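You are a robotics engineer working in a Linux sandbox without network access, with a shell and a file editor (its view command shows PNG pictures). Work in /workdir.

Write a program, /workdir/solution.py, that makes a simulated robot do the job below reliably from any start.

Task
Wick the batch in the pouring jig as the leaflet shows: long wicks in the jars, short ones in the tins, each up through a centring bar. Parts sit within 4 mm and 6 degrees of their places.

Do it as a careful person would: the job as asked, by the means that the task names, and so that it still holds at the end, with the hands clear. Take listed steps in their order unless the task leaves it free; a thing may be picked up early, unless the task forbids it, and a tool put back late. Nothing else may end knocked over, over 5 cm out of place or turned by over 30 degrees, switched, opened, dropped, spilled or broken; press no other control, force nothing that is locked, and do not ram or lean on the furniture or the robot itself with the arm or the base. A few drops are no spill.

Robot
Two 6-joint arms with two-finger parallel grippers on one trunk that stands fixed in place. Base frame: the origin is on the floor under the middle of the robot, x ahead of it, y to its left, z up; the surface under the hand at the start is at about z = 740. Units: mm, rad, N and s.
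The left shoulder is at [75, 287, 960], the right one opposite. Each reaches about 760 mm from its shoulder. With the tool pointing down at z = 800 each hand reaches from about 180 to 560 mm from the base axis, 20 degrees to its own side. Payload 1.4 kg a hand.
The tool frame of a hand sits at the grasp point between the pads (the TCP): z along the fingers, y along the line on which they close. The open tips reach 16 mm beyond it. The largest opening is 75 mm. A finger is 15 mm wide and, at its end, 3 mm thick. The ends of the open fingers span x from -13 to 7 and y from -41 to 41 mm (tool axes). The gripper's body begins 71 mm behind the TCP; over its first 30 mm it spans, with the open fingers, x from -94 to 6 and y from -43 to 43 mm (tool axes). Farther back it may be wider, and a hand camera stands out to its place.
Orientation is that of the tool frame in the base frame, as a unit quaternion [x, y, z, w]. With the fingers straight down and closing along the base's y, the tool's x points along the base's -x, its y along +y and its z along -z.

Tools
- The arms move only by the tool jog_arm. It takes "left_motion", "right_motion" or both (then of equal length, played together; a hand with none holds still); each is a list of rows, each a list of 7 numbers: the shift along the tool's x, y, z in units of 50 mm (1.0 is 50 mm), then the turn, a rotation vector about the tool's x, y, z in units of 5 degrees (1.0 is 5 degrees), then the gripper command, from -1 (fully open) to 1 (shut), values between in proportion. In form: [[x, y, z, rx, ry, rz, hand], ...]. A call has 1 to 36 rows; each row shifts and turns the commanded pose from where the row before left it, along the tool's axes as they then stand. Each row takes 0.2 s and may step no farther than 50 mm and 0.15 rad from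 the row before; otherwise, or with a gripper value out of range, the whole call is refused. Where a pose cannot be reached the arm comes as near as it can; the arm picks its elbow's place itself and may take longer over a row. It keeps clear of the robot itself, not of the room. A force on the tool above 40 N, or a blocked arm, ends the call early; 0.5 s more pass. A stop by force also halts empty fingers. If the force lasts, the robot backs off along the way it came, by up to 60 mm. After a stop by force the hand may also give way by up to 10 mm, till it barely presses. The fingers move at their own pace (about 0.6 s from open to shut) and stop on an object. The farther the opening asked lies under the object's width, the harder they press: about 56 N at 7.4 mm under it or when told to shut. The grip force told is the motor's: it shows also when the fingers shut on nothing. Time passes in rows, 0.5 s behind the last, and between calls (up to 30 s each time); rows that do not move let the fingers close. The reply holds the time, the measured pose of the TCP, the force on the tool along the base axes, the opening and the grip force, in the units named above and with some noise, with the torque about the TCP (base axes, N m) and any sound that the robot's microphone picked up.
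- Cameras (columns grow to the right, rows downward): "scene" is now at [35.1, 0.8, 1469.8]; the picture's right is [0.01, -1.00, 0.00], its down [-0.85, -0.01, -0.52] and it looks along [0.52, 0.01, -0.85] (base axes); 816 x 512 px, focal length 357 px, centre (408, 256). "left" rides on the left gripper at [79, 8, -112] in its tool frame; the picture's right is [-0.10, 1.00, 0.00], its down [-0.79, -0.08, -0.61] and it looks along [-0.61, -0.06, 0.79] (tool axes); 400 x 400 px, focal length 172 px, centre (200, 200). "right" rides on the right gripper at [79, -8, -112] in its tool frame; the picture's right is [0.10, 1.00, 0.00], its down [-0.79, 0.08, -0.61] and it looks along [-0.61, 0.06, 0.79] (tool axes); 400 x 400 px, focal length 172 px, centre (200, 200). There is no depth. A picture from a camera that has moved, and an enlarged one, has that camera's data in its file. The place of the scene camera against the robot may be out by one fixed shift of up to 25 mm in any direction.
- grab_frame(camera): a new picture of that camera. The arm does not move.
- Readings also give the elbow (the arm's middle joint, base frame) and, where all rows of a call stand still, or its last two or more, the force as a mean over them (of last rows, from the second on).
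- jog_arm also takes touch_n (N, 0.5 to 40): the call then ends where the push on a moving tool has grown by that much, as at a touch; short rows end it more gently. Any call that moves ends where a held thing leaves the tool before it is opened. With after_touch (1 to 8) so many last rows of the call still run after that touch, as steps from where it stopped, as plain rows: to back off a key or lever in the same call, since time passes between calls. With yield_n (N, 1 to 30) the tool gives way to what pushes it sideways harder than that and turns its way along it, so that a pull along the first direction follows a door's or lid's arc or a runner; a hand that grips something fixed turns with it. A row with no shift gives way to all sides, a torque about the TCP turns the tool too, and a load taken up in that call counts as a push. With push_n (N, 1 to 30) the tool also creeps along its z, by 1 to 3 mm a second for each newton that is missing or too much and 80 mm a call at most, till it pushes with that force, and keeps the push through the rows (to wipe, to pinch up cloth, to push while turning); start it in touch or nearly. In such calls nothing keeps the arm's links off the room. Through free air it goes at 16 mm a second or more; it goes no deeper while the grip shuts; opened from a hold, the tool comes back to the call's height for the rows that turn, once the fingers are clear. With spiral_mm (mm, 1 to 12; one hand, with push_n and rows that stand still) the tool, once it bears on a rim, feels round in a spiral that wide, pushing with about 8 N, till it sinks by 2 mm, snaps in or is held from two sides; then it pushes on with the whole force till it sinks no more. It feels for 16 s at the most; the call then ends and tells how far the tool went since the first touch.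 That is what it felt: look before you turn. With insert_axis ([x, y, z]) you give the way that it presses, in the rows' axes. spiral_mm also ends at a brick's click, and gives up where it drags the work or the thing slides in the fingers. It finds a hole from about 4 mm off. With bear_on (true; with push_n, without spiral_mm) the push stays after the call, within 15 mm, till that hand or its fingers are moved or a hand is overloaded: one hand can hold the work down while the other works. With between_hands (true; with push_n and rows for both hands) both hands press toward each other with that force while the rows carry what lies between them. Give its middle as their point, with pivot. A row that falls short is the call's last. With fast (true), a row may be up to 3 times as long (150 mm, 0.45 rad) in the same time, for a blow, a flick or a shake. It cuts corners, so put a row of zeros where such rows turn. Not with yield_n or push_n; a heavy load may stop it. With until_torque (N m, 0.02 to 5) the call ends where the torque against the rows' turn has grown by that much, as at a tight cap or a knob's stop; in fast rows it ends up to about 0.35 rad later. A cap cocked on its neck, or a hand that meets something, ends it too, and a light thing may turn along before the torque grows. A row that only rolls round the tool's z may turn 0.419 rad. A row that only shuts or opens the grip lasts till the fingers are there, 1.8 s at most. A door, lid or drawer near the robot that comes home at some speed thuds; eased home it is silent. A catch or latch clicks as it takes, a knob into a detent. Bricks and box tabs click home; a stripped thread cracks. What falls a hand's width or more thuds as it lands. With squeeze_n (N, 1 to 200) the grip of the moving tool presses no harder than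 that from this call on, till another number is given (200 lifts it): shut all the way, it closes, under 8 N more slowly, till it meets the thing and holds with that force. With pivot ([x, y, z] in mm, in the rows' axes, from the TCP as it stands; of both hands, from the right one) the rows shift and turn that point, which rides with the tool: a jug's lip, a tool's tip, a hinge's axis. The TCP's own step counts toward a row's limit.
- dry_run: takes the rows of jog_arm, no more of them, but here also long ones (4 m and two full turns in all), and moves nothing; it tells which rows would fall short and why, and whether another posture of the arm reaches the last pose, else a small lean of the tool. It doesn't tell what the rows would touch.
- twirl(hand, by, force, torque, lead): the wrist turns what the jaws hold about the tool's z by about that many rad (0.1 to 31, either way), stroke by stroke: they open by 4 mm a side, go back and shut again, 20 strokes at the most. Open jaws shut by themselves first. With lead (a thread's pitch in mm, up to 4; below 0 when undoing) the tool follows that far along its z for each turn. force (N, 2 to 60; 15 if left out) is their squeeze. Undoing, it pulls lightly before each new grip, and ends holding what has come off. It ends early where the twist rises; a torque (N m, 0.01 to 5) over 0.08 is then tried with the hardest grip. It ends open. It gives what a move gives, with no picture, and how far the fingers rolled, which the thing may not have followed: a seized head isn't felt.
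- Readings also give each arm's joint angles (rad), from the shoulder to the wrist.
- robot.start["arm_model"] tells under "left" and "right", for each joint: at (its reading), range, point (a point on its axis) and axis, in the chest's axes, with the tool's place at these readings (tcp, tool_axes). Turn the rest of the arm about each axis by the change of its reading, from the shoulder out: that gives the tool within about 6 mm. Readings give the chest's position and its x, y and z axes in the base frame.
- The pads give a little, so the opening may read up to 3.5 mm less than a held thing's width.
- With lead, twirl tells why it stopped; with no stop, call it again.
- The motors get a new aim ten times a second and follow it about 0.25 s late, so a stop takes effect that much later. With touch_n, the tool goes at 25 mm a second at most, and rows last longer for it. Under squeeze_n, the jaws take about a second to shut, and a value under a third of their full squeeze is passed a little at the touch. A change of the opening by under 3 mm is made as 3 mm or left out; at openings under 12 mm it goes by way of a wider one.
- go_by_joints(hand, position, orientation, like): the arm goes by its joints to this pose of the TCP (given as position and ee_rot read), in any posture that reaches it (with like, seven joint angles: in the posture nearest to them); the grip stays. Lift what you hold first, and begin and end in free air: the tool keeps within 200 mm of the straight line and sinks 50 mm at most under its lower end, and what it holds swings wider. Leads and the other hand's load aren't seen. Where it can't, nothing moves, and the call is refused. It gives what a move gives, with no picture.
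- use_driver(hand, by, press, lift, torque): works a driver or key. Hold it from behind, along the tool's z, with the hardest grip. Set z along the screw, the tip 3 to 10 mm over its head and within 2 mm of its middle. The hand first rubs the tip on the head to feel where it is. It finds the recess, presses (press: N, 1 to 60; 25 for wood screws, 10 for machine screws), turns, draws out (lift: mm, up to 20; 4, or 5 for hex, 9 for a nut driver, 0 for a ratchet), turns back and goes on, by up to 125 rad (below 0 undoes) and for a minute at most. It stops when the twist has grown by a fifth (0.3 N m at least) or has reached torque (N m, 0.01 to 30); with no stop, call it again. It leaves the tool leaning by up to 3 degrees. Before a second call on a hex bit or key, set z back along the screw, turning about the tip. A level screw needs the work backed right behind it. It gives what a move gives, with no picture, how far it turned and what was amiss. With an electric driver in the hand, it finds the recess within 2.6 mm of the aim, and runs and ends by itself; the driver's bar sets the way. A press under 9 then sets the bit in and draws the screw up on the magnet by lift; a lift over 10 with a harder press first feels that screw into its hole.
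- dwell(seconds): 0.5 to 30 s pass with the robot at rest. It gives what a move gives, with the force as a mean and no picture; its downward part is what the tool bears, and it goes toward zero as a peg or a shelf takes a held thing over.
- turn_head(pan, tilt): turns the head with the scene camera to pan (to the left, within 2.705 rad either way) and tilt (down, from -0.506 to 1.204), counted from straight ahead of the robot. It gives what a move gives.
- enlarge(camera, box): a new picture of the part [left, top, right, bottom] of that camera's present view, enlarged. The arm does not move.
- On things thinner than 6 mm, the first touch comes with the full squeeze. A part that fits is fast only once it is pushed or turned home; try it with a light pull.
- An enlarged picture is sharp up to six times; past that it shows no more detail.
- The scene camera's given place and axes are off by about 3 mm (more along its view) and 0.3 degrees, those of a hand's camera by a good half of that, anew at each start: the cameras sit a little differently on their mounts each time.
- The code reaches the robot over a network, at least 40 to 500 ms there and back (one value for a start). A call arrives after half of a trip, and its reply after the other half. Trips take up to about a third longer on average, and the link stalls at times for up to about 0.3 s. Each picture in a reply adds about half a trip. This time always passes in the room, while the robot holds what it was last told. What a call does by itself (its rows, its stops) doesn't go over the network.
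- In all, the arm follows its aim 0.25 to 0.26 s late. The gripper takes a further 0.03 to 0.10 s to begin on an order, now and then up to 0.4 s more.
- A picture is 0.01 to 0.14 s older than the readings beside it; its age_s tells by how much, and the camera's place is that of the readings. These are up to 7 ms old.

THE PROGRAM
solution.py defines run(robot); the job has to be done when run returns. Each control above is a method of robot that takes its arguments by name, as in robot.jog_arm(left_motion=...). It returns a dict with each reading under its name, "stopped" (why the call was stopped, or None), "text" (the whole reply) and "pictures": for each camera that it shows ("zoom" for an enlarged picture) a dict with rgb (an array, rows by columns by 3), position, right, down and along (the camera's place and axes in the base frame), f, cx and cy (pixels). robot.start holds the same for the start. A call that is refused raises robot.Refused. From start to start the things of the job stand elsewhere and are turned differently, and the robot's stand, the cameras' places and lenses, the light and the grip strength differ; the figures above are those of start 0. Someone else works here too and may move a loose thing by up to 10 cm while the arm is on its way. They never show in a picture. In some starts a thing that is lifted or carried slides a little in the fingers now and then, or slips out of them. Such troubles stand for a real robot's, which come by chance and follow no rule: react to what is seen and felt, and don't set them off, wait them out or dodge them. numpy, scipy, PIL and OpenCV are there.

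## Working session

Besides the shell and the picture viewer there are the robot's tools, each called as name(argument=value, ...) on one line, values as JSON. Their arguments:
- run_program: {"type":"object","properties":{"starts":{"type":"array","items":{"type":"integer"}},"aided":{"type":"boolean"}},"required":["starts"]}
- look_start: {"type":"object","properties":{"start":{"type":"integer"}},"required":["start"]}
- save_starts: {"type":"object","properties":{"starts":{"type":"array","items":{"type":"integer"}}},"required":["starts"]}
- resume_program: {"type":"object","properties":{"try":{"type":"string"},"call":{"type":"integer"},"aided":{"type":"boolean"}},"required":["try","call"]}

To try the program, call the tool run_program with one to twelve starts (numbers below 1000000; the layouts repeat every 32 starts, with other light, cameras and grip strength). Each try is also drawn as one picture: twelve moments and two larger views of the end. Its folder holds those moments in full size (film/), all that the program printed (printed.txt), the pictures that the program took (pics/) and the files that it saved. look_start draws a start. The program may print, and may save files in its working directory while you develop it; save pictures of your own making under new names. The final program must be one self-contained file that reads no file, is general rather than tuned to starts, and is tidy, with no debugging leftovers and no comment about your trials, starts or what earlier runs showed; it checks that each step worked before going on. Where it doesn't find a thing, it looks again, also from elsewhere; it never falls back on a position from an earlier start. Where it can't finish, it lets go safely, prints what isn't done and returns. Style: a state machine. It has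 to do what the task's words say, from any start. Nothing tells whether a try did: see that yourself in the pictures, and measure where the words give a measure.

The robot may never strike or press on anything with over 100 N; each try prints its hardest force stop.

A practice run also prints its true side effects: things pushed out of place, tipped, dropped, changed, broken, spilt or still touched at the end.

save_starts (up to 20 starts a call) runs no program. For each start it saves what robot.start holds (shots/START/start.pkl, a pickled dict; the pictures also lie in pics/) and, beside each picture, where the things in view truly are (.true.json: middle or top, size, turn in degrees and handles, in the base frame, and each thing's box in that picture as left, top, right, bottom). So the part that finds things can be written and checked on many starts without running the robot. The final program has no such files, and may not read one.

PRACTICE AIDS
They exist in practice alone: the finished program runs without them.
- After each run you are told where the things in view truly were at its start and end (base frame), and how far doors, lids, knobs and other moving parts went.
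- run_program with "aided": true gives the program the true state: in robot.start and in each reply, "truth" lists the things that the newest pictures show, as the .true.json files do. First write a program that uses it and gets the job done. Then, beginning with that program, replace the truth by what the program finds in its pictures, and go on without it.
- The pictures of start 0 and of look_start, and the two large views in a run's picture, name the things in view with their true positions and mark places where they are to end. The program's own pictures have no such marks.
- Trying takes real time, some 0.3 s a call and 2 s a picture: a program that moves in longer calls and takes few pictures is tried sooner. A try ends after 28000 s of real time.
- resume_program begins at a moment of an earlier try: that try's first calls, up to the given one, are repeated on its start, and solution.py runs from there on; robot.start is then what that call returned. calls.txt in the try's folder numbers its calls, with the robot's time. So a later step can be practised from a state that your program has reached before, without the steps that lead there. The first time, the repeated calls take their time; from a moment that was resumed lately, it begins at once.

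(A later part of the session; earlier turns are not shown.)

```bash
cd /workdir && cat src/10_geometry.py src/40_arm.py
```

```text
"""Wick a batch of candles in the pouring jig.

Tins go into pockets 2 and 4 and jars into 1, 3 and 5; then come the short wicks, the long
wicks, and the centring bars, first on the tins and then on the jars.

The head camera finds the things. Each hand camera then fits edge models of the jig and the
parts, which tells where the hand really is and how a part sits in it. Units: mm and rad.
"""
import collections
import contextlib
import enum
import functools
import itertools

import cv2
import numpy as np
from scipy.optimize import linear_sum_assignment
from scipy.spatial import ConvexHull, cKDTree
from scipy.spatial.transform import Rotation

# --------------------------------------------------------------------------------------
# The things of the job. Each has its origin in the middle of its foot, with z up.
# --------------------------------------------------------------------------------------

TABLE = 740.0
JIG, JAR, TIN, LONG_WICK, SHORT_WICK, BAR = 'jig', 'jar', 'tin', 'long wick', 'short wick', 'bar'
FINGERS = 'fingers'
VESSELS = (JAR, TIN)
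WICKS = (LONG_WICK, SHORT_WICK)
COUNT = {JAR: 3, TIN: 2, LONG_WICK: 3, SHORT_WICK: 2, BAR: 5}
HEIGHT = {JIG: 20.5, JAR: 68.0, TIN: 40.0, LONG_WICK: 98.0, SHORT_WICK: 70.0, BAR: 16.0}
HALF = {JIG: (45.0, 205.0), BAR: (35.0, 10.0)}
PITCH, POCKET_RADIUS, POCKET_MOUTH = 80.0, 27.6, 29.5
VESSEL_RADIUS, DISC_RADIUS, STEM_RADIUS = 27.0, 10.0, 1.6
FOOT = {JAR: VESSEL_RADIUS, TIN: VESSEL_RADIUS, LONG_WICK: DISC_RADIUS, SHORT_WICK: DISC_RADIUS}
GIRTH = {JAR: VESSEL_RADIUS, TIN: VESSEL_RADIUS, LONG_WICK: STEM_RADIUS, SHORT_WICK: STEM_RADIUS}
SEAT, FLOOR, LUG = 12.5, 5.2, 6.0
PLATE_EDGE, PLATE_TOP = 164.5, 850.0
UP = np.array([0.0, 0.0, 1.0])


def turn(axis, angle):
    """The rotation about the axis 'x', 'y' or 'z'."""
    c, s = np.cos(angle), np.sin(angle)
    i, j = {'x': (1, 2), 'y': (2, 0), 'z': (0, 1)}[axis]
    matrix = np.eye(3)
    matrix[i, i], matrix[i, j], matrix[j, i], matrix[j, j] = c, -s, s, c
    return matrix


def frame(position=(0, 0, 0), rotation=None):
    pose = np.eye(4)
    pose[:3, 3] = position
    if rotation is not None:
        pose[:3, :3] = rotation
    return pose


def inverse(pose):
    return frame(-pose[:3, 3] @ pose[:3, :3], pose[:3, :3].T)


def carry(pose, points):
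    return np.asarray(points, float) @ pose[:3, :3].T + pose[:3, 3]


def nudge(pose, step):
    """The pose shifted by step[:3] and turned about its own origin by step[3:]."""
    spin = cv2.Rodrigues(np.asarray(step[3:], float))[0]
    return frame(pose[:3, 3] + step[:3], spin @ pose[:3, :3])


def step_between(start, end):
    """The step that nudges one pose into the other."""
    spin = Rotation.from_matrix(end[:3, :3] @ start[:3, :3].T)
    return np.r_[end[:3, 3] - start[:3, 3], spin.as_rotvec()]


def shifted(pose, shift):
    return frame(pose[:3, 3] + shift, pose[:3, :3])


def raised(pose, height):
    """The pose, lifted to this height if it is lower."""
    return shifted(pose, max(height - pose[2, 3], 0) * UP)


def swing(start, end):
    """The least rotation that takes one unit vector to the other."""
    axis = np.cross(start, end)
    return cv2.Rodrigues(unit(axis) * np.arctan2(np.linalg.norm(axis), start @ end))[0]


def lean(pose):
    return np.arccos(np.clip(pose[2, 2], -1, 1))


def heading(pose):
    return np.arctan2(pose[1, 0], pose[0, 0])


def wrap(angle, period=2 * np.pi):
    return (angle + period / 2) % period - period / 2


def unit(vectors):
    return vectors / (np.linalg.norm(vectors, axis=-1, keepdims=True) + 1e-12)


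def grid(*axes):
    return np.stack(np.meshgrid(*axes, indexing='ij'), -1).reshape(-1, len(axes)).astype(float)


def compass(count):
    """Level unit vectors, evenly spread."""
    angle = (np.arange(count) + 0.5) * 2 * np.pi / count
    return np.stack([np.cos(angle), np.sin(angle), np.zeros(count)], 1)


def faces(corners):
    """The planes (normal, offset) of the convex solid round these corners."""
    return np.unique(ConvexHull(corners).equations.round(4), axis=0)


def blocked(eye, points, planes):
    """Which points a convex solid hides from the eye."""
    at_eye = planes[:, :3] @ eye + planes[:, 3]
    slope = (points - eye) @ planes[:, :3].T
    cut = -at_eye / np.where(np.abs(slope) < 1e-9, 1e-9, slope)
    enter = np.where(slope < 0, cut, 0.0).max(1)
    leave = np.where(slope >= 0, cut, 1.0).min(1)
    return enter < leave


@functools.lru_cache(None)
def solid(kind):
    """A convex stand-in for the thing, for what it hides."""
    top = HEIGHT[kind]
    if kind in HALF:
        (x, y), bottom = HALF[kind], LUG if kind == BAR else 0.0
        return faces(grid([-x - 0.5, x + 0.5], [-y - 0.5, y + 0.5], [bottom, top - 0.1]))
    rim = compass(16) * (GIRTH[kind] + 1.0)
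    return faces(np.vstack([rim, rim + top * UP]))


class Thing:
    """The jig or a part, where it is believed to be."""

    def __init__(self, kind, pose):
        self.kind, self.pose, self.pinched = kind, pose, False

    def hides(self, eye, points, hollow=True):
        """Which points the thing hides from the eye. Vessels and pockets can be looked into."""
        back, top = inverse(self.pose), HEIGHT[self.kind]
        eye, points = carry(back, eye), carry(back, points)
        hidden = blocked(eye, points, solid(self.kind))
        if hollow and self.kind in (JIG, *VESSELS) and eye[2] > top:
            mouth = eye + (points - eye) * (eye[2] - top) / np.maximum(eye[2] - points[:, 2:], 1)
            middle = np.round(points / PITCH) * [0, PITCH * (self.kind == JIG), 0]
            hidden &= np.max([np.hypot(*(at - middle)[:, :2].T) for at in (mouth, points)], 0) > VESSEL_RADIUS - 4
        return hidden

    @property
    def position(self):
        return self.pose[:3, 3]

    @property
    def top(self):
        return carry(self.pose, HEIGHT[self.kind] * UP)

    @property
    def middle(self):
        return (self.position + self.top) / 2

    @property
    def toppled(self):
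        return self.pose[2, 2] < 0.5

    @property
    def bearing(self):
        """The direction in which the top lies from the foot."""
        return np.arctan2(self.pose[1, 2], self.pose[0, 2])


def standing(kind, xy, yaw=0.0):
    return Thing(kind, frame([xy[0], xy[1], TABLE], turn('z', yaw)))


def lying(kind, xy, bearing):
    """A vessel or a wick on its side, with its middle over this place."""
    dip = np.arcsin((FOOT[kind] - GIRTH[kind]) / HEIGHT[kind])
    axes = turn('z', bearing) @ turn('y', np.pi / 2 + dip)
    return Thing(kind, frame(np.r_[xy[:2] - HEIGHT[kind] / 2 * axes[:2, 2], TABLE + FOOT[kind]], axes))


# --------------------------------------------------------------------------------------
# The arms
# --------------------------------------------------------------------------------------

STRAIGHT_ELBOW = np.arctan2(60, 245)
JOINT_LOW = np.array([-2.583, -1.536, STRAIGHT_ELBOW + 0.12, -1.536, 0.035, -2.059])
JOINT_HIGH = np.array([3.019, 2.059, 3.054, 1.536, 3.107, 2.059])
PARKED = np.array([-1.1, 0.0, 1.6, 1.4, np.pi / 2, 0.0])
DOWN = np.diag([-1.0, 1.0, -1.0])
WIDEST = 75.0
FRICTION_LAG = np.array([[-3, -13, -15, -10, -6, -7], [7, 13, 8, 10, 7, 9]]) / 1000

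# The plate that carries the arms overhangs the table's near edge, and so bars the way down to what is under it.
PLATE_FACES = faces(grid([0, PLATE_EDGE + 3], [-450, 450], [788, PLATE_TOP + 2]))
PLATE = np.vstack([grid([PLATE_EDGE], np.arange(-452, 453, 8), np.arange(PLATE_TOP, TABLE, -20)),
                   grid(np.arange(0, PLATE_EDGE, 8), [-452, 452], [810, PLATE_TOP]),
                   grid(np.arange(0, PLATE_EDGE, 16), np.arange(-448, 449, 16), [PLATE_TOP])])
SHOULDERS = (grid([60], [-300, 300], np.arange(PLATE_TOP, 1050, 15))[:, None] + 58 * compass(24)).reshape(-1, 3)


def tool_pose(side, joints):
    """Where the joint readings put the tool; side is 1 for the left arm and -1 for the right."""
    axes = turn('z', -side * joints[0])
    point = np.array([60, 300 * side, 960]) + 20 * axes[:, 0]
    for angle, link in ((joints[1], (0, 0, 264)), (joints[2] - np.pi / 2, (245, 0, 60)),
                        (joints[3] - np.pi / 2, (0, 0, -74))):
        axes = axes @ turn('y', angle)
        point = point + axes @ link
    axes = axes @ turn('x', side * (joints[4] - np.pi / 2)) @ turn('z', side * joints[5])
    return frame(point + axes @ (-44, 0, -166.3), axes @ DOWN)


def tool_joints(side, pose):
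    """The joint readings for a tool pose; None where it is out of reach."""
    wrist = carry(pose, (-44, 0, -166.3)) - (60, 300 * side, 960)
    bearing = np.arctan2(wrist[1], wrist[0])
    axes = turn('z', -bearing) @ pose[:3, :3] @ DOWN
    pitch, cant = np.arctan2(axes[0, 2], axes[2, 2]), -np.arcsin(np.clip(axes[1, 2], -1, 1))
    roll = heading(turn('x', -cant) @ turn('y', -pitch) @ axes)
    out, rise = np.hypot(*wrist[:2]) - 20 + 74 * np.sin(pitch), wrist[2] + 74 * np.cos(pitch)
    upper, fore = 264, np.hypot(245, 60)
    cosine = (out ** 2 + rise ** 2 - upper ** 2 - fore ** 2) / (2 * upper * fore)
    if abs(cosine) > 1:
        return None
    bend = np.arccos(cosine)
    shoulder = np.arctan2(out, rise) - np.arctan2(fore * np.sin(bend), upper + fore * np.cos(bend))
    elbow = bend + STRAIGHT_ELBOW
    return np.array([-side * bearing, shoulder, elbow, pitch + np.pi - shoulder - elbow,
                     np.pi / 2 + side * cant, side * roll])


def leeway(joints):
    """How far the posture is from a joint's stop or a stretched elbow."""
    if joints is None:
        return -1.0
    spare_reach = 516 * (1 - np.cos((joints[2] - STRAIGHT_ELBOW) / 2))
    return min((joints - JOINT_LOW).min(), (JOINT_HIGH - joints).min(), (spare_reach - 5) / 130)


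def hand_axes(azimuth, tilt):
    """Fingers that close level and lean from straight down toward the azimuth."""
    return turn('z', azimuth) @ turn('y', -tilt) @ DOWN


@functools.lru_cache(None)
def gripper_corners(opening):
    """Convex pieces of the gripper in the tool frame: two tips, two fingers, body, wrist, beam, camera."""
    def slab(z, back, thickness, side):
        return grid([back, 7.5], side * (opening / 2 + np.array([0, thickness])), [z])

    tip, finger = ((16, -5, 3), (-15, -32, 7)), ((-15, -32, 7), (-53, -96, 26), (-72, -96, 26))
    pieces = [np.vstack([slab(*section, side) for section in piece]) for piece in (tip, finger) for side in (-1, 1)]
    wide = max(50, opening / 2 + 30)
    camera = grid([-15, 15], [-24, 24], [-28, 1]) @ turn('y', np.radians(-37.7)).T + (79, 0, -113)
    beam = np.vstack([grid([-14], [-8, 8], [-133, -117]), grid([87], [-16, 16], [-130, -114])])
    return pieces + [grid([-96, 10], [-wide, wide], [-105, -71]), grid([-92, 0], [-45, 45], [-220, -105]), beam, camera]


@functools.lru_cache(None)
def gripper_faces(opening):
    return [faces(corners) for corners in gripper_corners(opening)]


class Arm:
    """One arm, with what its camera has shown of how far it is from its readings."""

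    # Errors: six of the joints, a step of the tool, a shift of the base, and a passing rest.
    ERROR_SIZES = np.r_[np.radians([1.8] * 6), 2, 2, 2, np.radians([2] * 3), 3, 15, 4,
                        1.3, 1.3, 1.3, np.radians([0.45] * 3)]

    def __init__(self, robot, name, plate):
        self.robot, self.name, self.side, self.plate = robot, name, 1 if name == 'left' else -1, plate
        self.errors, self.doubt = np.zeros(21), np.diag(self.ERROR_SIZES ** 2)
        self.lag, self.grip = FRICTION_LAG.copy(), -1.0
        self.read(robot.start)
        self.aim, self.looked_from = None, self.joints
        self.given_mount = inverse(tool_pose(self.side, self.joints)) @ View([robot.start['pictures'][name]]).pose
        self.mount, self.view, self.cast = self.given_mount, None, None

    def read(self, reply):
        coarse = np.delete(reply[self.name + '_joint angles'], 2)
        fine = tool_joints(self.side, frame(reply[self.name + '_position'], tool_pose(self.side, coarse)[:3, :3]))
        self.joints = coarse if fine is None else fine
        self.opening = reply[self.name + '_opening']

    def pose_at(self, joints, errors=None):
        errors = self.errors if errors is None else errors
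        pose = tool_pose(self.side, joints + errors[:6]) @ nudge(frame(), errors[6:12])
        return nudge(shifted(pose, errors[12:15]), errors[15:])

    def joints_for(self, pose):
        pose = shifted(nudge(pose, -self.errors[15:]), -self.base)
        joints = tool_joints(self.side, pose @ inverse(nudge(frame(), self.errors[6:12])))
        return None if joints is None else joints - self.errors[:6]

    def leeway(self, pose):
        return leeway(self.joints_for(pose))

    @property
    def pose(self):
        return self.pose_at(self.joints)

    @property
    def base(self):
        return self.errors[12:15]

    @property
    def parked(self):
        return np.abs(self.joints - PARKED).max() < 0.1

    def within_reach(self, pose):
        """The pose, drawn toward the shoulder as far as the arm needs."""
        inward = unit((np.array([60, 300 * self.side, 0]) - pose[:3, 3]) * [1, 1, 0])
        for distance in (*range(10), *range(10, 200, 4)):
            joints = self.joints_for(shifted(pose, distance * inward))
            if joints is not None and joints[2] > STRAIGHT_ELBOW + 0.2:
                return shifted(pose, distance * inward)
        return pose

    # Moving

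    def go_by_joints(self, joints):
        pose = tool_pose(self.side, joints)
        self.read(self.robot.go_by_joints(hand=self.name, position=pose[:3, 3].tolist(),
                                          orientation=Rotation.from_matrix(pose[:3, :3]).as_quat().tolist(),
                                          like=np.insert(joints, 2, 0).tolist()))
        self.aim = joints.copy()

    def renew_aim(self):
        """Give the joints' aim outright, since the sum of many rows can drift from it."""
        with contextlib.suppress(self.robot.Refused):
            self.go_by_joints(self.aim)

    def jog(self, aims, **options):
        """Lead the joints' aim through these postures. False if the robot stopped on the way."""
        aims = np.clip(aims, JOINT_LOW + 0.002, JOINT_HIGH - 0.002)
        rows, last = [], tool_pose(self.side, self.joints if self.aim is None else self.aim)
        for aim in aims:
            goal = tool_pose(self.side, aim)
            step = step_between(last, goal)
            count = int(max(np.linalg.norm(step[:3]) / 48, np.linalg.norm(step[3:]) / 0.145)) + 1
            for _ in range(count):
                local = step.reshape(2, 3) @ last[:3, :3] / count
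                rows.append([*(local[0] / 50).tolist(), *(local[1] / np.radians(5)).tolist(), self.grip])
                last = nudge(last, step / count)
        for first in range(0, len(rows), 36):
            reply = self.robot.jog_arm(**{self.name + '_motion': rows[first:first + 36]}, **options)
            self.read(reply)
            if reply['stopped']:
                self.aim = self.joints.copy()
                return False
        self.aim = aims[-1]
        return True

    def follow(self, poses, learn=True):
        """Pass through these poses, leading each joint by what its friction holds it back."""
        aim, anchor, aims = self.aim, self.joints, []
        way, run = np.zeros(6, int), np.zeros(6)
        for pose in poses:
            joints = self.joints_for(self.within_reach(pose))
            if joints is None:
                return False
            moving, rising = np.abs(joints - anchor) > 0.002, (joints > anchor).astype(int)
            run = np.where(moving, np.abs(joints - anchor) + run * (rising == way), run)
            way, anchor = np.where(moving, rising, way), np.where(moving, joints, anchor)
            aim = np.where(run > 0, joints + self.lag[way, range(6)], aim)
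            aims.append(aim)
        if not self.jog(aims + [aim]):
            return False
        if learn:
            surprise = np.clip(self.aim - self.joints - self.lag[way, range(6)], -0.008, 0.008)
            self.lag[way, range(6)] += 0.25 * surprise * (run > 0.02)
        return True

    def glide(self, goal, pace=12.0, learn=True):
        """Go straight to the goal, easing in, at about so many mm a row."""
        start = self.pose
        step = step_between(start, goal)
        count = int(1.5 * max(np.linalg.norm(step[:3]), 250 * np.linalg.norm(step[3:])) / pace) + 2
        return self.follow([nudge(start, share * step) for share in eased(count)], learn)

    def miss(self, goal, point):
        return carry(goal, point) - carry(self.pose, point)

    def settle(self, goal, point, across, along=1.5):
        """Bring a point of the tool to where the goal has it, by feedback on the readings.

        The joints wander a little with each move, so less is asked from one attempt to the next.
        False if the point stays clearly farther off, or is so far off that something must hold the hand back.
        """
        reachable = self.within_reach(goal)
        for attempt in range(12):
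            if np.linalg.norm(self.miss(reachable, point)) > (18 if attempt else 30):
                return False
            if attempt % 4 == 0 and np.linalg.norm(step_between(self.pose, goal)[3:]) > np.radians(1.2):
                self.glide(goal)
            here, miss = carry(self.pose, point), self.miss(reachable, point)
            if np.hypot(*miss[:2]) < max(across, 0.3 + 0.15 * attempt) and abs(miss[2]) < max(along, 0.3 * attempt):
                break
            slopes = [carry(self.pose_at(self.joints + 1e-4 * axis), point) - here for axis in np.eye(6)[:3]]
            need = np.r_[np.linalg.solve(np.transpose(slopes) / 1e-4, miss), 0, 0, 0]
            need /= max(np.abs(need).max() / 0.05, 1)
            sign = np.where(need > 0, 1, -1)
            lag = sign * self.lag[(sign + 1) // 2, range(6)]
            wound = np.clip(sign * (self.aim - self.joints), lag - 0.002, lag + 0.02)
            aim = np.where(np.abs(need) > 0.0012, self.joints + need + sign * wound, self.aim)
            if not self.jog([(self.aim + aim) / 2, aim, aim]):
                return False
        miss = self.miss(goal, point)
        return np.hypot(*miss[:2]) < across + 2 and abs(miss[2]) < along + 3

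    def route(self, goal, height, pace):
        """Poses no lower than this height, from over the hand to over the goal."""
        tops = [raised(pose, height) for pose in (self.pose, goal)]
        start, end = (self.joints_for(self.within_reach(pose)) for pose in tops)
        if start is None or end is None:
            return []
        shares = np.linspace(0, 1, int(np.abs((end - start) * [560, 400, 400, 250, 250, 200]).max() / pace) + 2)
        poses = [self.pose_at(start + share * (end - start)) for share in shares]
        heights = tops[0][2, 3] + shares * (tops[1][2, 3] - tops[0][2, 3])
        return [shifted(pose, (z - pose[2, 3]) * UP) for pose, z in zip(poses, heights)]

    def travel(self, goal, height, pace):
        """Go up to this height and across, to stop over the goal."""
        start, level = self.pose, self.route(goal, height, pace)
        rise = max(height - start[2, 3], 0)
        climb = [shifted(start, share * rise * UP) for share in eased(int(1.5 * rise / pace) + 1)]
        return bool(level) and self.follow(climb + level, learn=False)

    def set_opening(self, opening):
        """Give the opening for the moves to come."""
        self.grip = float(np.clip(1 - 2 * opening / WIDEST, -1, 1))

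    def work_fingers(self, opening, squeeze=25.0):
        self.set_opening(opening)
        return self.jog([self.aim] * 2, squeeze_n=squeeze)

    # Looking

    def look(self, points):
        """A view from the hand, enlarged round these points."""
        picture = self.robot.grab_frame(camera=self.name)['pictures'][self.name]
        view = View([picture])
        joints = tool_joints(self.side, view.pose @ inverse(self.given_mount))
        self.joints = self.joints if joints is None else joints
        kept = np.exp(-np.linalg.norm(self.joints - self.looked_from) / 0.7)
        fade = np.r_[np.ones(15), np.full(6, kept)]
        self.errors, self.looked_from = fade * self.errors, self.joints
        self.doubt = np.outer(fade, fade) * self.doubt + np.diag((1 - fade ** 2) * self.ERROR_SIZES ** 2)
        view.pose = self.pose @ self.mount
        pixels, size = view.project(np.asarray(points)), picture['rgb'].shape[0]
        half = np.clip(np.ptp(pixels, axis=0).max() / 2 + 14, size / 7, size / 3)
        middle = np.clip((pixels.min(0) + pixels.max(0)) / 2, half, size - half)
        zoom = self.robot.enlarge(camera=self.name, box=np.r_[middle - half, middle + half].tolist())
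        self.view = View([picture, zoom['pictures']['zoom']])
        self.mount_view()
        self.cast = colour_cast(self.view) if self.cast is None else self.cast
        self.view.tone -= self.cast
        return self.view

    def mount_view(self):
        """Put the last view where the camera is believed to be, behind the gripper and the plate."""
        self.view.pose, self.view.screens = self.pose @ self.mount, []
        self.view.screen(frame(self.plate), PLATE_FACES)
        for planes in gripper_faces(round(self.opening))[:5]:
            self.view.screen(self.pose, planes - [0, 0, 0, 1.2])

    def centre_camera(self, view):
        """Find from the open fingers how the camera really sits on the gripper."""
        view.screens = []
        fingers, shifts = Thing(FINGERS, self.pose), np.arange(-5, 5.1, 1)
        catch(view, fingers, [], grid(shifts, shifts, shifts, [0], [0], [0]), blur=1.0)
        fit(view, {fingers: spread(5, 5, 5, 0, 0, 0)}, reaches=(2, 1.5, 1.2))
        if match(view, fingers)[0] > 0.7:
            self.mount = inverse(fingers.pose) @ view.pose
        self.mount_view()

    def locate(self, view, landmarks, unsure=None, screens=()):
        """Learn from a view of the landmarks where the hand is; unsure things move to fit it."""
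        start, unsure = self.pose, unsure or {}
        slopes = np.transpose([step_between(start, self.pose_at(self.joints, self.errors + 1e-3 * change))
                               for change in np.diag(self.ERROR_SIZES)]) / (1e-3 * self.ERROR_SIZES)
        doubt = slopes @ self.doubt @ slopes.T + spread(0.2, 0.2, 0.2, 0.08, 0.08, 0.08)
        fixed = {Thing(thing.kind, thing.pose): on_table(thing, 0 if thing.kind == JIG else 0.8)
                 for thing in landmarks if thing not in unsure and np.linalg.norm(thing.position - view.eye) < 520}
        everything = [*fixed, *unsure, *screens]
        marks = np.vstack([edges(view, thing, everything) for thing in fixed] + [np.zeros((0, 10))])
        if len(marks) > 60:
            count = 2500 if np.trace(doubt[:3, :3]) > 100 else 400
            step = hunt([(view, marks[::len(marks) // 300 + 1])], start[:3, 3], 2 * doubt, count)
            view.pose = start @ inverse(nudge(start, step)) @ view.pose
        for thing in unsure:
            catch(view, thing, everything, level_steps(thing, 9))
        first = step_between(start, view.pose @ inverse(self.mount))
        step, left = fit(view, {**fixed, **unsure}, everything, doubt, start[:3, 3], first)
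        shares = np.array([match(view, thing, everything) for thing in [*fixed, *unsure]] + [(0, 1)])
        if np.average(shares[:, 0], weights=shares[:, 1]) < 0.55:
            view.pose = start @ self.mount
            return False
        gain = self.doubt @ slopes.T @ np.linalg.inv(doubt)
        self.errors = self.errors + gain @ step
        self.doubt = self.doubt - gain @ (doubt - left) @ gain.T
        self.errors[15:] += step_between(self.pose, view.pose @ inverse(self.mount))
        return True


def eased(count):
    """Shares of a way, from after its start to its end, slow at both."""
    return (1 - np.cos(np.pi * np.arange(1, count + 1) / count)) / 2
```

```bash
cd /workdir && sed -n 296,308p src/60_job.py; cat src/50_plan.py; cat dev.py ed.py; cat harness.py
```

```text
        place = self.target.position if at is None else np.r_[at[:2], self.target.position[2]]
        return frame(place + rise * UP - axes @ self.hold[:3, 3], axes)

    def lower(self, rise, slack, pace, at=None):
        """Let the part down to this height over its place. False if it stays higher than the slack allows."""
        goal = self.put_now(rise, at)
        return self.arm.glide(goal, pace, learn=False) and self.arm.miss(goal, self.hold[:3, 3])[2] > -slack

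    def poise(self, rise, across=0.7, at=None):
        """Bring the part to rest at this height over its place, with a look shortly before."""
        return (self.lower(rise + 3.5, 8, 10, at) and self.watch_load(self.target)
                and self.arm.settle(self.put_now(rise, at), self.hold[:3, 3], across, 1.8))

# --------------------------------------------------------------------------------------
# Choosing grasps
# --------------------------------------------------------------------------------------

TILTS = np.radians([-50, -44, -38, -32, -24, -12, 0, 8, 16, 24, 32, 38, 44, 50, 56, 64, 72])
LYING_TILTS = np.radians([-114, -90, -66, -50, -44, -38, 50, 56, 64, 90, 114, 132])
LOW_PINCH = 45.0
LEAST_GAP = -1.0
DETOUR = 6.0


@functools.lru_cache(None)
def skin(kind):
    """Points on the thing's surface."""
    top = HEIGHT[kind]
    if kind in VESSELS:
        return np.vstack([compass(36) * VESSEL_RADIUS + z * UP for z in np.linspace(0, top, int(top / 9))])
    if kind in WICKS:
        stem = [compass(3) * 3 + z * UP for z in np.linspace(0, top + 2, int(top / 6))]
        return np.vstack([compass(12) * DISC_RADIUS, *stem])
    (x, y), spacing = HALF[kind], 3.5
    points = grid(*(np.linspace(-half, half, int(2 * half / spacing)) for half in (x, y)), [top, top / 2, 0])
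    rim = (np.abs(points[:, 0]) == x) | (np.abs(points[:, 1]) == y)
    points = points[rim | (points[:, 2] == top) & (np.arange(len(points)) % 7 == 0)]
    tabs = grid(np.arange(-12, 13, 4), np.r_[-225:-205:4, 209:226:4], [8])
    return np.vstack([points, tabs]) if kind == JIG else points


@functools.lru_cache(None)
def padded_gripper(opening):
    """The planes of the gripper's pieces, with more room asked for away from the tips."""
    extras = (0, 0, 1, 1, 4, 4, 4, 4)
    return [np.float32(planes - [0, 0, 0, extra]) for planes, extra in zip(gripper_faces(opening), extras)]


class Obstacles:
    """Points that the gripper and its load must keep off, and poses of it that have failed."""

    def __init__(self, things, others, failed=()):
        self.points = np.vstack([others, *(carry(thing.pose, skin(thing.kind)) for thing in things)])
        self.failed = failed

    def near(self, point, distance=215):
        return Obstacles([], self.points[np.hypot(*(self.points - point)[:, :2].T) < distance], self.failed)

    def failures(self, pose):
        steps = (step_between(failed, pose) for failed in self.failed)
        return sum(np.linalg.norm(step[:3]) < 15 and np.linalg.norm(step[3:]) < 0.35 for step in steps)

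    def hide(self, eye, point):
        """Whether something stands in the line of sight to the point."""
        way, rays = unit(point - eye), self.points - eye
        along = np.clip(rays @ way, 0, np.linalg.norm(point - eye) - 25)
        return bool(np.any(np.linalg.norm(rays - along[:, None] * way, axis=1) < 12))

    def distances(self, pose, opening, load=None):
        """About how near each piece of the gripper at this pose, and a load with these planes, come to the points."""
        low = carry(pose, np.vstack(gripper_corners(opening)))[:, 2].min() - (25 if load is None else 125)
        local = np.float32(carry(inverse(pose), self.points[self.points[:, 2] > low]))
        pieces = padded_gripper(opening) + ([] if load is None else [load])
        return np.array([(planes[:, :3] @ local.T + planes[:, 3:]).max(0).min(initial=np.inf) for planes in pieces])

    def gap(self, pose, opening, load=None):
        """The least of those distances, or how near the gripper's body comes to the table if that is less."""
        over_table = carry(pose, np.vstack(gripper_corners(opening)[2:]))[:, 2].min() - TABLE - 5
        return min(self.distances(pose, opening, load).min(), over_table)


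Style = collections.namedtuple('Style', 'tilt by_ends slide')
Grasp = collections.namedtuple('Grasp', 'cost arm azimuth style opening gap')
Stopover = collections.namedtuple('Stopover', 'place grasps upright cost')


def tip_height(pose):
    return carry(pose, [[-5, 0, 16], [7.5, 0, 16]])[:, 2].min()


def grasp_pose(thing, azimuth, style):
    """The tool's pose for taking a thing: a bar low by its sides or ends, the others near the top.

    The style's slide moves the grasp along a bar, or names a lower height on one of the others.
    """
    axes = hand_axes(azimuth, style.tilt)
    if thing.kind == BAR:
        rise = 2.5 + 8 * np.cos(style.tilt) + 7.5 * abs(np.sin(style.tilt))
        point = rise * UP - 8 * axes[:, 2] + style.slide * turn('z', azimuth)[:, 0]
    else:
        point = (style.slide or HEIGHT[thing.kind] - (13 if thing.kind == JAR else 10)) * UP
    pose = frame(thing.position, swing(UP, thing.pose[:3, 2])) @ frame(point, axes)
    return shifted(pose, max(TABLE - tip_height(pose), 0) * UP)


def hover_pose(thing, pose):
    """The pose straight above a grasp at which the fingertips are well over the thing."""
    top = thing.position[2] + (skin(thing.kind) @ thing.pose[2, :3]).max()
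    return shifted(pose, (top + 20 - tip_height(pose)) * UP)


def openings(kind, by_ends):
    """The openings with which the fingers can pass the thing, the preferred one first."""
    return (75,) if by_ends else (74, 65) if kind in VESSELS else (40, 29) if kind == BAR else (30, 18)


def holds(thing, seated):
    """The styles in which the thing may be held, each with what speaks against it and its azimuths.

    Tilts count from the thing's own axis, so one style can take it lying and put it down upright.
    """
    if thing.toppled:
        slides = (LOW_PINCH,) if thing.kind in WICKS else (0, HEIGHT[thing.kind] / 2, 14)
        for tilt, slide in itertools.product(LYING_TILTS, slides):
            cost = ((abs(tilt) - np.pi / 2) / 0.45) ** 2
            yield Style(tilt, False, slide), cost, [thing.bearing + np.pi * (tilt < 0)]
        return
    all_round, along = np.radians(np.arange(-180, 180, 15)), heading(thing.pose) + np.array([0, np.pi])
    for tilt in TILTS:
        cost = (tilt / (0.22 if seated and thing.kind in WICKS else 0.3 if tilt < 0 else 0.45)) ** 2
        if thing.kind != BAR:
            yield Style(tilt, False, 0), cost, all_round
            if thing.kind in WICKS and tilt in LYING_TILTS and not seated:
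                yield Style(tilt, False, LOW_PINCH), cost + 5, all_round
            continue
        cost += (max(tilt - 0.6, 0) / 0.1) ** 2 * seated
        for slide in (-3, -7):
            yield Style(tilt, True, slide), cost + 3 - slide, along + np.pi / 2
        for slide in (0,) if seated else (0, -22, 22):
            yield Style(tilt, False, slide), cost + abs(slide) / 22, along


def grasps(thing, arms, obstacles, seated=False):
    """The best grasp of the thing for each arm and style.

    The robot keeps off its own plate by its readings, so there has to be room by those too.
    """
    obstacles, plate, best = obstacles.near(thing.position), Obstacles([], PLATE).near(thing.position, 150), {}
    for arm, (style, drawback, azimuths) in itertools.product(arms, holds(thing, seated)):
        free, key, choices = [], (arm.name, style), openings(thing.kind, style.by_ends)
        for azimuth in azimuths:
            pose = grasp_pose(thing, azimuth, style)
            room = arm.leeway(pose)
            room = room if room < 0.05 else min(room, arm.leeway(hover_pose(thing, pose)) + 0.015)
            if room >= 0.05:
                cost = drawback + (max(0.25 - room, 0) / 0.1) ** 2 - 0.1 * room + 15 * obstacles.failures(pose)
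                free.append((cost, azimuth, pose))
        for cost, azimuth, pose in sorted(free, key=lambda entry: entry[0]):
            for rank, opening in enumerate(choices[-1:] if seated and thing.kind == BAR else choices):
                if key in best and best[key].cost <= cost + 1.5 * rank:
                    break
                gap = obstacles.gap(pose, opening)
                total = cost + 1.5 * rank + (max(13 - gap, 0) / 3.5) ** 2 + (max(6 - gap, 0) / 1.2) ** 2
                if len(plate.points):
                    as_read = tool_pose(arm.side, arm.joints_for(pose))
                    total += np.sum((np.maximum(7 - plate.distances(as_read, opening), 0) / 2) ** 2)
                total += 5 * (not seated and obstacles.hide(carry(pose, arm.mount[:3, 3]), thing.top))
                if gap >= LEAST_GAP and (key not in best or total < best[key].cost):
                    best[key] = Grasp(total, arm, azimuth, style, opening, gap)
    return best


def least_cost(found):
    return min((grasp.cost for grasp in found.values()), default=np.inf)


def pair_up(takes, puts):
    """The cheapest way to take and put with one hold, as (cost, take, put)."""
    pairs = [(takes[key].cost + puts[key].cost, takes[key], puts[key]) for key in takes if key in puts]
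    return min(pairs, key=lambda pair: pair[0], default=(np.inf, None, None))


def free_spots(cloth, obstacles, count):
    """Places on the table with room all round, best near the middle of both arms' reach."""
    cloth = cloth[(cloth[:, 0] > 240) & (np.hypot(cloth[:, 0] - 60, np.abs(cloth[:, 1]) - 300) < 560)]
    room = cKDTree(obstacles.points[:, :2]).query(cloth[:, :2])[0]
    merit = np.minimum(room, 70) - 0.12 * np.hypot(cloth[:, 0] - 330, cloth[:, 1])
    spots = []
    for k in np.argsort(-merit):
        if room[k] > 28 and len(spots) < count and all(np.linalg.norm(cloth[k] - spot) > 45 for spot in spots):
            spots.append(cloth[k])
    return spots


def stopovers(part, cloth, arms, obstacles):
    """Free places for a part to be set down on its way; a toppled one may first be laid another way round."""
    def is_free(place):
        return nearest.query(carry(place.pose, skin(place.kind))[:, :2])[0].min() > 12

    nearest = cKDTree(obstacles.points[:, :2])
    for spot in free_spots(cloth, obstacles, 16):
        yaws = np.radians(np.arange(-90, 90, 30)) if part.kind == BAR else [0.0]
        for place in filter(is_free, (standing(part.kind, spot, yaw) for yaw in yaws)):
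            upright = grasps(place, arms, obstacles)
            yield Stopover(place, upright, upright, DETOUR)
            bearings = np.radians(np.arange(0, 360, 45)) if part.toppled else []
            for laid in filter(is_free, (lying(part.kind, spot, bearing) for bearing in bearings)):
                there = grasps(laid, arms, obstacles)
                yield Stopover(laid, there, upright, 2 * DETOUR + pair_up(there, upright)[0])

from core import *
import json,glob,pickle,time,sys,os
from PIL import Image
np.set_printoptions(precision=2,suppress=True,linewidth=200)
NAME={'amber jar':JAR,'low tin':TIN,'long wick':LONG_WICK,'short wick':SHORT_WICK,'centring bar':BAR}
def loadpic(f):
    f=f[:-4] if f.endswith('.png') else f
    p=json.load(open(f+'.json'))
    for k in ('position','right','down','along'): p[k]=np.array(p[k])
    p['rgb']=np.array(Image.open(f+'.png').convert('RGB')); return p
def rgb(v): return np.clip(np.exp(v.tone)-12,0,255).astype(np.uint8)
def overlay(v,things,scale=1,im=None,col=(0,255,0)):
    if im is None: im=cv2.resize(rgb(v),None,fx=scale,fy=scale,interpolation=cv2.INTER_CUBIC)
    for t in things:
        for u in v.project(edges(v,t,things)[:,:3])*scale: cv2.circle(im,(int(u[0]),int(u[1])),1,col,-1)
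    return im
def crop(v,things,t,half=60,size=400,marks=True):
    c=(t.position+t.top)/2;u=v.project(c);h=half*v.f/v.depth(c);s=size/(2*h)
    A=np.array([[s,0,-s*(u[0]-h-.5)-.5],[0,s,-s*(u[1]-h-.5)-.5]]);im=cv2.warpAffine(rgb(v),A,(size,size),flags=cv2.INTER_CUBIC)
    if marks:
        for th in things:
            for w in (v.project(edges(v,th,things)[:,:3])-u+h)*s:
                if 0<=w[0]<size and 0<=w[1]<size: im[int(w[1]),int(w[0])]=(0,255,0) if th is t else (255,0,255);im[max(int(w[1])-1,0),int(w[0])]=im[int(w[1]),int(w[0])]
    return im
def label(im,s): cv2.putText(im,str(s),(3,14),cv2.FONT_HERSHEY_SIMPLEX,.45,(255,255,255),1);return im
def save(f,ims,cols):
    h=max(i.shape[0] for i in ims);w=max(i.shape[1] for i in ims);cols=min(cols,len(ims))
    W=np.zeros((h*((len(ims)+cols-1)//cols),w*cols,3),np.uint8)
    for k,i in enumerate(ims): W[k//cols*h:k//cols*h+i.shape[0],k%cols*w:k%cols*w+i.shape[1]]=i
    Image.fromarray(W).save(f)
def truth007(s):
    T={}
    for L in json.load(open(f'runs/007_start{s}/truth.json')):
        for t in L or []: T[(t['name'],tuple(t['centre']))]=t
    return [standing(NAME[t['name']],t['centre'],np.radians(t['yaw'])) for t in T.values() if t['name'] in NAME]
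def head007(s): return View([loadpic(f) for f in sorted(glob.glob(f'runs/007_start{s}/pics/*_zoom.png'))])

import io, core as _core
class Refused(Exception): pass
class Replay:
    replay=True; Refused=Refused
    def __init__(s,rec,n=0): s.start,s.log,s.n=rec[0],rec[1],n
    def __getattr__(s,name):
        def call(**kw):
            nm,k,r=s.log[s.n]; assert nm==name,(s.n,nm,name); s.n+=1
            if isinstance(r,str): raise Refused(r)
            return reply(r)
        return call
def reply(r):
    d=dict(r); d['pictures']={k:{a:(cv2.imdecode(b,1) if a=='rgb' else b) for a,b in p.items()} for k,p in r['pictures'].items()}; return d
def record(run): return pickle.load(open(f'runs/{run}/rec.pkl','rb'))
def snapshot(rec,n,what=None):
    """the job as it was on entering the first snapshot at or after call n"""
    n,w,b=next(s for s in rec[2] if s[0]>=n and (what is None or s[1]==what)); R=Replay(rec,n)
    class U(pickle.Unpickler):
        def persistent_load(s,p): return R if p=='robot' else None if p=='view' else rec[3][p[1]] if p[0]=='big' else getattr(_core,p[1])
    job=U(io.BytesIO(b)).load(); return job,R,w
def pic(rec,n,scale=1):
    """picture of call number n (1-based)"""
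    while isinstance(rec[1][n-1][2],str) or not rec[1][n-1][2]['pictures']: n-=1
    im=next(iter(reply(rec[1][n-1][2])['pictures'].values()))['rgb']
    return label(cv2.resize(im,None,fx=scale,fy=scale,interpolation=cv2.INTER_CUBIC),n)
def truth(rec,n):
    return next(r['truth'] for _,_,r in rec[1][:n][::-1] if not isinstance(r,str) and r.get('truth'))
def head(rec,n):
    """(job, head view) of the first survey at or after call n"""
    job,R,_=snapshot(rec,n,'survey'); k=R.n
    while not (rec[1][k][0]=='enlarge' and rec[1][k][1]['camera']=='scene'): k+=1
    v=View([reply(l[2])['pictures']['zoom'] for l in rec[1][k:k+6]]); v.pose=job.head_fix@v.pose
    v.screen(frame(job.plate),PLATE_FACES); v.tone-=colour_cast(v); return job,v
def hand(rec,n):
    """(job, hand view) of the search state at or after call n, located"""
    job,R,_=snapshot(rec,n,'search'); k=R.n
    while rec[1][k][0]!='grab_frame': k+=1
    arm=next(a for a in job.arms if a.name==rec[1][k][1]['camera']); arm.read(next(l[2] for l in rec[1][:k][::-1] if l[0] in('jog_arm','go_by_joints'))); R.n=k
    v=arm.look(job.jig.position[None]); arm.locate(v,job.things); return job,v
_snapshot=snapshot
def snapshot(rec,n,what=None):
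    job,R,w=_snapshot(rec,n,what)
    if 'arm' not in job.__dict__: job.arm=job.take.arm if job.take else None; job.searches=0; job.unreviewed=list(range(5))
    return job,R,w
_snapshot2=snapshot
def snapshot(rec,n,what=None):
    job,R,w=_snapshot2(rec,n,what)
    if 'plate' not in job.__dict__:
        job.plate=np.zeros(3)
        try: job.plate[0]=_snapshot(rec,0,'calibrate')[0].arms[0].base[0]
        except StopIteration: pass
        for a in job.arms: a.plate=job.plate
    return job,R,w
V='src/20_vision.py'; G='src/10_geometry.py'; F='src/30_find.py'; A='src/40_arm.py'; P='src/50_plan.py'; J='src/60_job.py'; H='harness.py'
def sub(f,a,b,n=1):
    s=open(f).read(); assert s.count(a)>=1,(f,a); open(f,'w').write(s.replace(a,b) if n==0 else s.replace(a,b,n))
def between(f,a,b,new):
    """replace from the start of a up to (not including) b"""
    s=open(f).read(); i=s.index(a); j=s.index(b,i+1) if b else len(s); open(f,'w').write(s[:i]+new+s[j:])


# ---------------- development harness ----------------
import pickle as _pk, time as _time, traceback as _tb, os as _os, sys as _sys, io as _io, signal as _sig, faulthandler as _fh, builtins as _bi
np.set_printoptions(precision=1, suppress=True, linewidth=220)
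_U = np.r_[1, 1, 1, 57.3, 57.3, 57.3]
_NAME = {'amber jar': JAR, 'low tin': TIN, 'long wick': LONG_WICK, 'short wick': SHORT_WICK, 'centring bar': BAR}
class _G: said = collections.Counter(); n = 0; truth = None; t = 0; job = None; view = None; hook = None; force = None; snaps = []; big = {}; t0 = 0; loc = ''; log = None
class _Dog(BaseException): pass
def _say(*a):
    s = ' '.join(str(x) for x in a)
    if _G.log: _G.log.write(s + '\n'); _G.log.flush()
    else: _bi.print(s)
def print(*a):
    _say('>>> #%d' % _G.n, *a)
    s = ' '.join(map(str, a)); _G.said[s[:14]] += 1
    if _G.log and _G.said[s[:14]] <= (1 if s.startswith('Not done') else 5): _bi.print('#%d' % _G.n, s[-400:], flush=True)
def _bite(*a): raise _Dog('watchdog')
def _arm_dog(on):
    try: _sig.setitimer(_sig.ITIMER_PROF, 100 if on else 0)
    except Exception: pass
    try: _fh.dump_traceback_later(300, exit=True, file=_sys.__stderr__) if on else _fh.cancel_dump_traceback_later()
    except Exception: pass
class _Recorder:
    def __init__(s, robot): s._r, s.start, s.Refused, s.log = robot, robot.start, robot.Refused, []
    def __getattr__(s, name):
        def call(**kw):
            _G.n += 1
            if _G.n > 2200 or _time.time() - _G.t0 > 2700: raise _Dog('too long')
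            _arm_dog(False)
            try: r = getattr(s._r, name)(**kw)
            except s.Refused as e:
                s.log.append((name, kw, str(e))); print('REFUSED', name, e); raise
            finally: _arm_dog(True)
            d = dict(r); d['pictures'] = {k: {a: (cv2.imencode('.png', b, [16, 1])[1] if a == 'rgb' else b) for a, b in p.items()} for k, p in (r.get('pictures') or {}).items()}
            s.log.append((name, kw, d))
            if r.get('truth'): _G.truth = r['truth']
            _G.t = r.get('t', _G.t)
            if 'left_force' in r: _G.force = r
            if r.get('stopped'): print('STOPPED', r['stopped'])
            extra = [l for l in r['text'].split('\n') if name == 'jog_arm' and not l.startswith(('t:', 'left', 'right', 'chest', 'head', 'truth'))]
            if extra: _say('TEXT', extra)
            return r
        return call
class _Snap(_pk.Pickler):
    def persistent_id(s, o):
        if isinstance(o, _Recorder): return 'robot'
        if isinstance(o, View): return 'view'
        if isinstance(o, np.ndarray) and o.size > 1000: _G.big[id(o)] = o; return ('big', id(o))
        if isinstance(o, type) and o.__name__ in ('Thing', 'Arm', 'Grasp', 'Job', 'State', 'Style', 'Stopover'): return ('class', o.__name__)
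def _snap(what):
    try: f = _io.BytesIO(); _Snap(f).dump(_G.job); _G.snaps.append((_G.n, what, f.getvalue()))
    except Exception as e: _G.snaps.append((_G.n, what, repr(e)))
def _true(part):
    """truth of the part relative to the believed pose (world shifted onto the true jig)"""
    if not _G.truth or _G.job.jig is None: return ''
    j = _G.job.jig.position; M = frame([385 + 50 * round((j[0] - 385) / 50), 20 + 50 * round((j[1] - 20) / 50), 740]) @ inverse(_G.job.jig.pose)
    c = carry(M, (part.position + part.top) / 2); L = [t for t in _G.truth if _NAME.get(t['name']) == part.kind]
    if not L: return 'true: unseen'
    t = min(L, key=lambda t: np.linalg.norm(c - t['centre']))
    return 'true-est %s tilt %s/%.1f' % (t['centre'] - c, t['tilt'], np.degrees(lean(part.pose))) + (' yaw %.1f' % np.degrees(wrap(np.radians(t['yaw']) - heading(M @ part.pose), np.pi)) if part.kind == BAR else '')
def _wrap(cls, name, after):
    f = getattr(cls, name, None)
    if f is None: return
    def g(self, *a, **k):
        p0 = self.pose if cls is Arm else None; n0 = _G.n
        if cls is Job: _snap(name)
        r = f(self, *a, **k)
        try: after(self, r, p0, n0, *a, **k)
        except Exception: _say('log error', _tb.format_exc())
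        return r
    setattr(cls, name, g)
def _seen(what):
    def f(job, r, p0, n0, *a, **k):
        p = job.part; v = _G.view; s = sighting(v, p, job.things)
        x = ''
        if what == 'load': x = 'hold %s axis %s open %.1f' % (job.hold[:3, 3], job.hold[:3, 2] * 57.3, job.arm.opening)
        if what == 'check': x = 'off %s top %s' % (step_between(job.target.pose, p.pose) * _U, p.top - job.target.top) 
        _say('  #%d %s %s s=%s loc %s | %s %s' % (_G.n, what, getattr(r, 'name', r), s and round(s, 2), _G.loc, x, _true(p)))
        if _G.hook: _G.hook(what, job, v)
    return f
def _loc(arm, r, p0, n0, view, *a, **k):
    _G.view = view; _G.loc = step_between(p0, arm.pose) * _U if r else 'FAILED'
    if not _G.job.calibrated: _say('  #%d cal' % _G.n, arm.name, _G.loc)
_wrap(Arm, 'locate', _loc)
_wrap(Arm, 'settle', lambda arm, r, p0, n0, goal, point, *a, **k: _say('  #%d settle %s n=%d from %s to %s' % (_G.n, r, _G.n - n0, carry(p0, point) - carry(goal, point), step_between(goal @ frame(point), arm.pose @ frame(point)) * _U)))
_wrap(Arm, 'glide', lambda arm, r, p0, n0, goal, *a, **k: _G.job.hold is not None and 'learn' in k and _say('  #%d glide %s F %s' % (_G.n, step_between(goal @ frame(_G.job.hold[:3, 3]), arm.pose @ frame(_G.job.hold[:3, 3])) * _U, np.array(_G.force[arm.name + '_force']))))
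_wrap(Job, 'watch_part', _seen('part')); _wrap(Job, 'watch_load', _seen('load')); _wrap(Job, 'watch_placed', _seen('check'))
_wrap(Job, 'survey', lambda job, r, *a: _say('#%d SURVEY' % _G.n, dict(collections.Counter(t.kind for t in job.loose)), [len(s) for s in job.stacks]))
_wrap(Job, 'search', lambda job, r, *a: r is State.SEARCH and _say('#%d SEARCH' % _G.n, _G.view.eye, _G.loc, dict(collections.Counter(t.kind for t in job.loose)), job.doubt.sum()))
def _chosen(job, r, *a):
    if r is State.APPROACH:
        t, p = job.take, job.put
        _say('#%d t=%.0f CHOOSE %s at %s -> %s %s tilt %.0f az %.0f/%.0f%s open %d gap %.0f/%.0f' % (_G.n, _G.t, job.part.kind, job.part.position[:2], job.pocket if job.pocket is not None else job.target.position, t.arm.name, np.degrees(t.style.tilt), np.degrees(wrap(t.azimuth)), np.degrees(wrap(p.azimuth)), ' ENDS' * t.style.by_ends + ' SLIDE' * (t.style.slide != 0), t.opening, t.gap, p.gap))
_wrap(Job, 'choose', _chosen)
_wrap(Job, 'threaded', lambda job, r, *a: job.wick and _say('  threaded', r))
_wrap(Job, 'examine', lambda job, r, *a: [_say('#%d TOPPLED' % _G.n, p.kind, p.middle, np.degrees(p.bearing), _true(p)) for p in job.loose if p.toppled])
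_wrap(Job, 'thread', lambda job, r, *a: job.wick and _say('  tip', _true(job.wick)))
for _n in ('approach', 'grasp', 'carry', 'check', 'set_down', 'finish', 'calibrate', 'examine', 'review'): _wrap(Job, _n, lambda *a, **k: None)
def run(robot):
    rec = _Recorder(robot); _G.n = 0; _G.t0 = _time.time(); _G.snaps = []; _G.said.clear(); replay = getattr(robot, 'replay', False) is True
    if not replay: _G.log = open('log.txt', 'w')
    try: _sig.signal(_sig.SIGPROF, _bite)
    except Exception as e: print('no signal watchdog', e)
    try:
        _arm_dog(True)
        _G.job = Job(rec); _G.job.run()
    except (Exception, _Dog): print(_tb.format_exc())
    finally:
        _arm_dog(False)
        print('END t=%.0f real %.0f cpu %.0f' % (_G.t, _time.time() - _G.t0, _time.process_time()))
        if not replay: _pk.dump((robot.start, rec.log, _G.snaps, _G.big), open('rec.pkl', 'wb')); _G.log.close()
```

```bash
cd /workdir && grep -n "" runs/026_start125/log.txt | sed -n '1,5p'; grep -n "thread\|Trying\|Setback" runs/026_start125/log.txt | head -60; cat t33.py
```

```text
1:#12 SURVEY {'jar': 3, 'tin': 2, 'bar': 5, 'short wick': 2, 'long wick': 3} [0, 0, 0, 0, 0]
2:  #16 cal left [-3.6 -2.2 -3.2 -0.8 -3.6  1. ]
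3:  #20 cal left [-1.3 -1.5  4.8  1.2 -0.9  0.5]
4:  #24 cal left [-3.1  0.5  1.7 -0.9 -0.4 -0.4]
5:  #28 cal left [-0.8  0.9 -1.3  0.2 -0.2  0.5]
13:>>> #53 Setback: the tin or a thing near it is not where it was
51:>>> #146 Setback: the jar has left the fingers
88:>>> #237 Setback: the jar has left the fingers
140:>>> #359 Trying again: the short wick sits badly
182:>>> #454 Setback: the long wick has left the fingers
244:>>> #612 Trying again: the bar did not go over the wick
252:>>> #624 Trying again: the bar did not go over the wick
260:>>> #636 Trying again: the bar did not go over the wick
268:>>> #649 Trying again: the bar did not go over the wick
276:>>> #664 Trying again: the bar did not go over the wick
296:>>> #710 Trying again: the bar did not go over the wick
304:>>> #723 Trying again: the bar did not go over the wick
312:>>> #736 Trying again: the bar did not go over the wick
320:>>> #750 Trying again: the bar did not go over the wick
328:>>> #763 Trying again: the bar did not go over the wick
348:>>> #809 Trying again: the bar did not go over the wick
356:>>> #823 Trying again: the bar did not go over the wick
364:>>> #834 Trying again: the bar did not go over the wick
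372:>>> #850 Trying again: the bar did not go over the wick
380:>>> #864 Trying again: the bar did not go over the wick
400:>>> #906 Trying again: the bar did not go over the wick
408:>>> #919 Trying again: the bar did not go over the wick
416:>>> #932 Trying again: the bar did not go over the wick
424:>>> #946 Trying again: the bar did not go over the wick
432:>>> #958 Trying again: the bar did not go over the wick
452:>>> #1002 Trying again: the bar did not go over the wick
460:>>> #1014 Trying again: the bar did not go over the wick
468:>>> #1028 Trying again: the bar did not go over the wick
476:>>> #1044 Trying again: the bar did not go over the wick
484:>>> #1055 Trying again: the bar did not go over the wick
504:>>> #1099 Trying again: the bar did not go over the wick
512:>>> #1112 Trying again: the bar did not go over the wick
520:>>> #1130 Trying again: the bar did not go over the wick
528:>>> #1144 Trying again: the bar did not go over the wick
536:>>> #1156 Trying again: the bar did not go over the wick
556:>>> #1195 Trying again: the bar did not go over the wick
564:>>> #1208 Trying again: the bar did not go over the wick
572:>>> #1221 Trying again: the bar did not go over the wick
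580:>>> #1236 Trying again: the bar did not go over the wick
588:>>> #1253 Trying again: the bar did not go over the wick
608:>>> #1299 Trying again: the bar did not go over the wick
616:>>> #1312 Trying again: the bar did not go over the wick
624:>>> #1324 Trying again: the bar did not go over the wick
632:>>> #1339 Trying again: the bar did not go over the wick
640:>>> #1350 Trying again: the bar did not go over the wick
660:>>> #1395 Trying again: the bar did not go over the wick
668:>>> #1411 Trying again: the bar did not go over the wick
676:>>> #1428 Trying again: the bar did not go over the wick
684:>>> #1445 Trying again: the bar did not go over the wick
692:>>> #1456 Trying again: the bar did not go over the wick
712:>>> #1501 Trying again: the bar did not go over the wick
720:>>> #1516 Trying again: the bar did not go over the wick
728:>>> #1528 Trying again: the bar did not go over the wick
736:>>> #1541 Trying again: the bar did not go over the wick
744:>>> #1552 Trying again: the bar did not go over the wick
764:>>> #1603 Trying again: the bar did not go over the wick
772:>>> #1616 Trying again: the bar did not go over the wick
780:>>> #1628 Trying again: the bar did not go over the wick
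788:>>> #1641 Trying again: the bar did not go over the wick
796:>>> #1655 Trying again: the bar did not go over the wick
from dev import *
ims=[]
for a in sys.argv[1:]:
    run,ns=a.split(':'); rec=record(run)
    for n in ns.split(','): ims.append(label(cv2.resize(pic(rec,int(n)),(400,400),interpolation=cv2.INTER_AREA),'       '+run))
save('v/m.png',ims,4)
```

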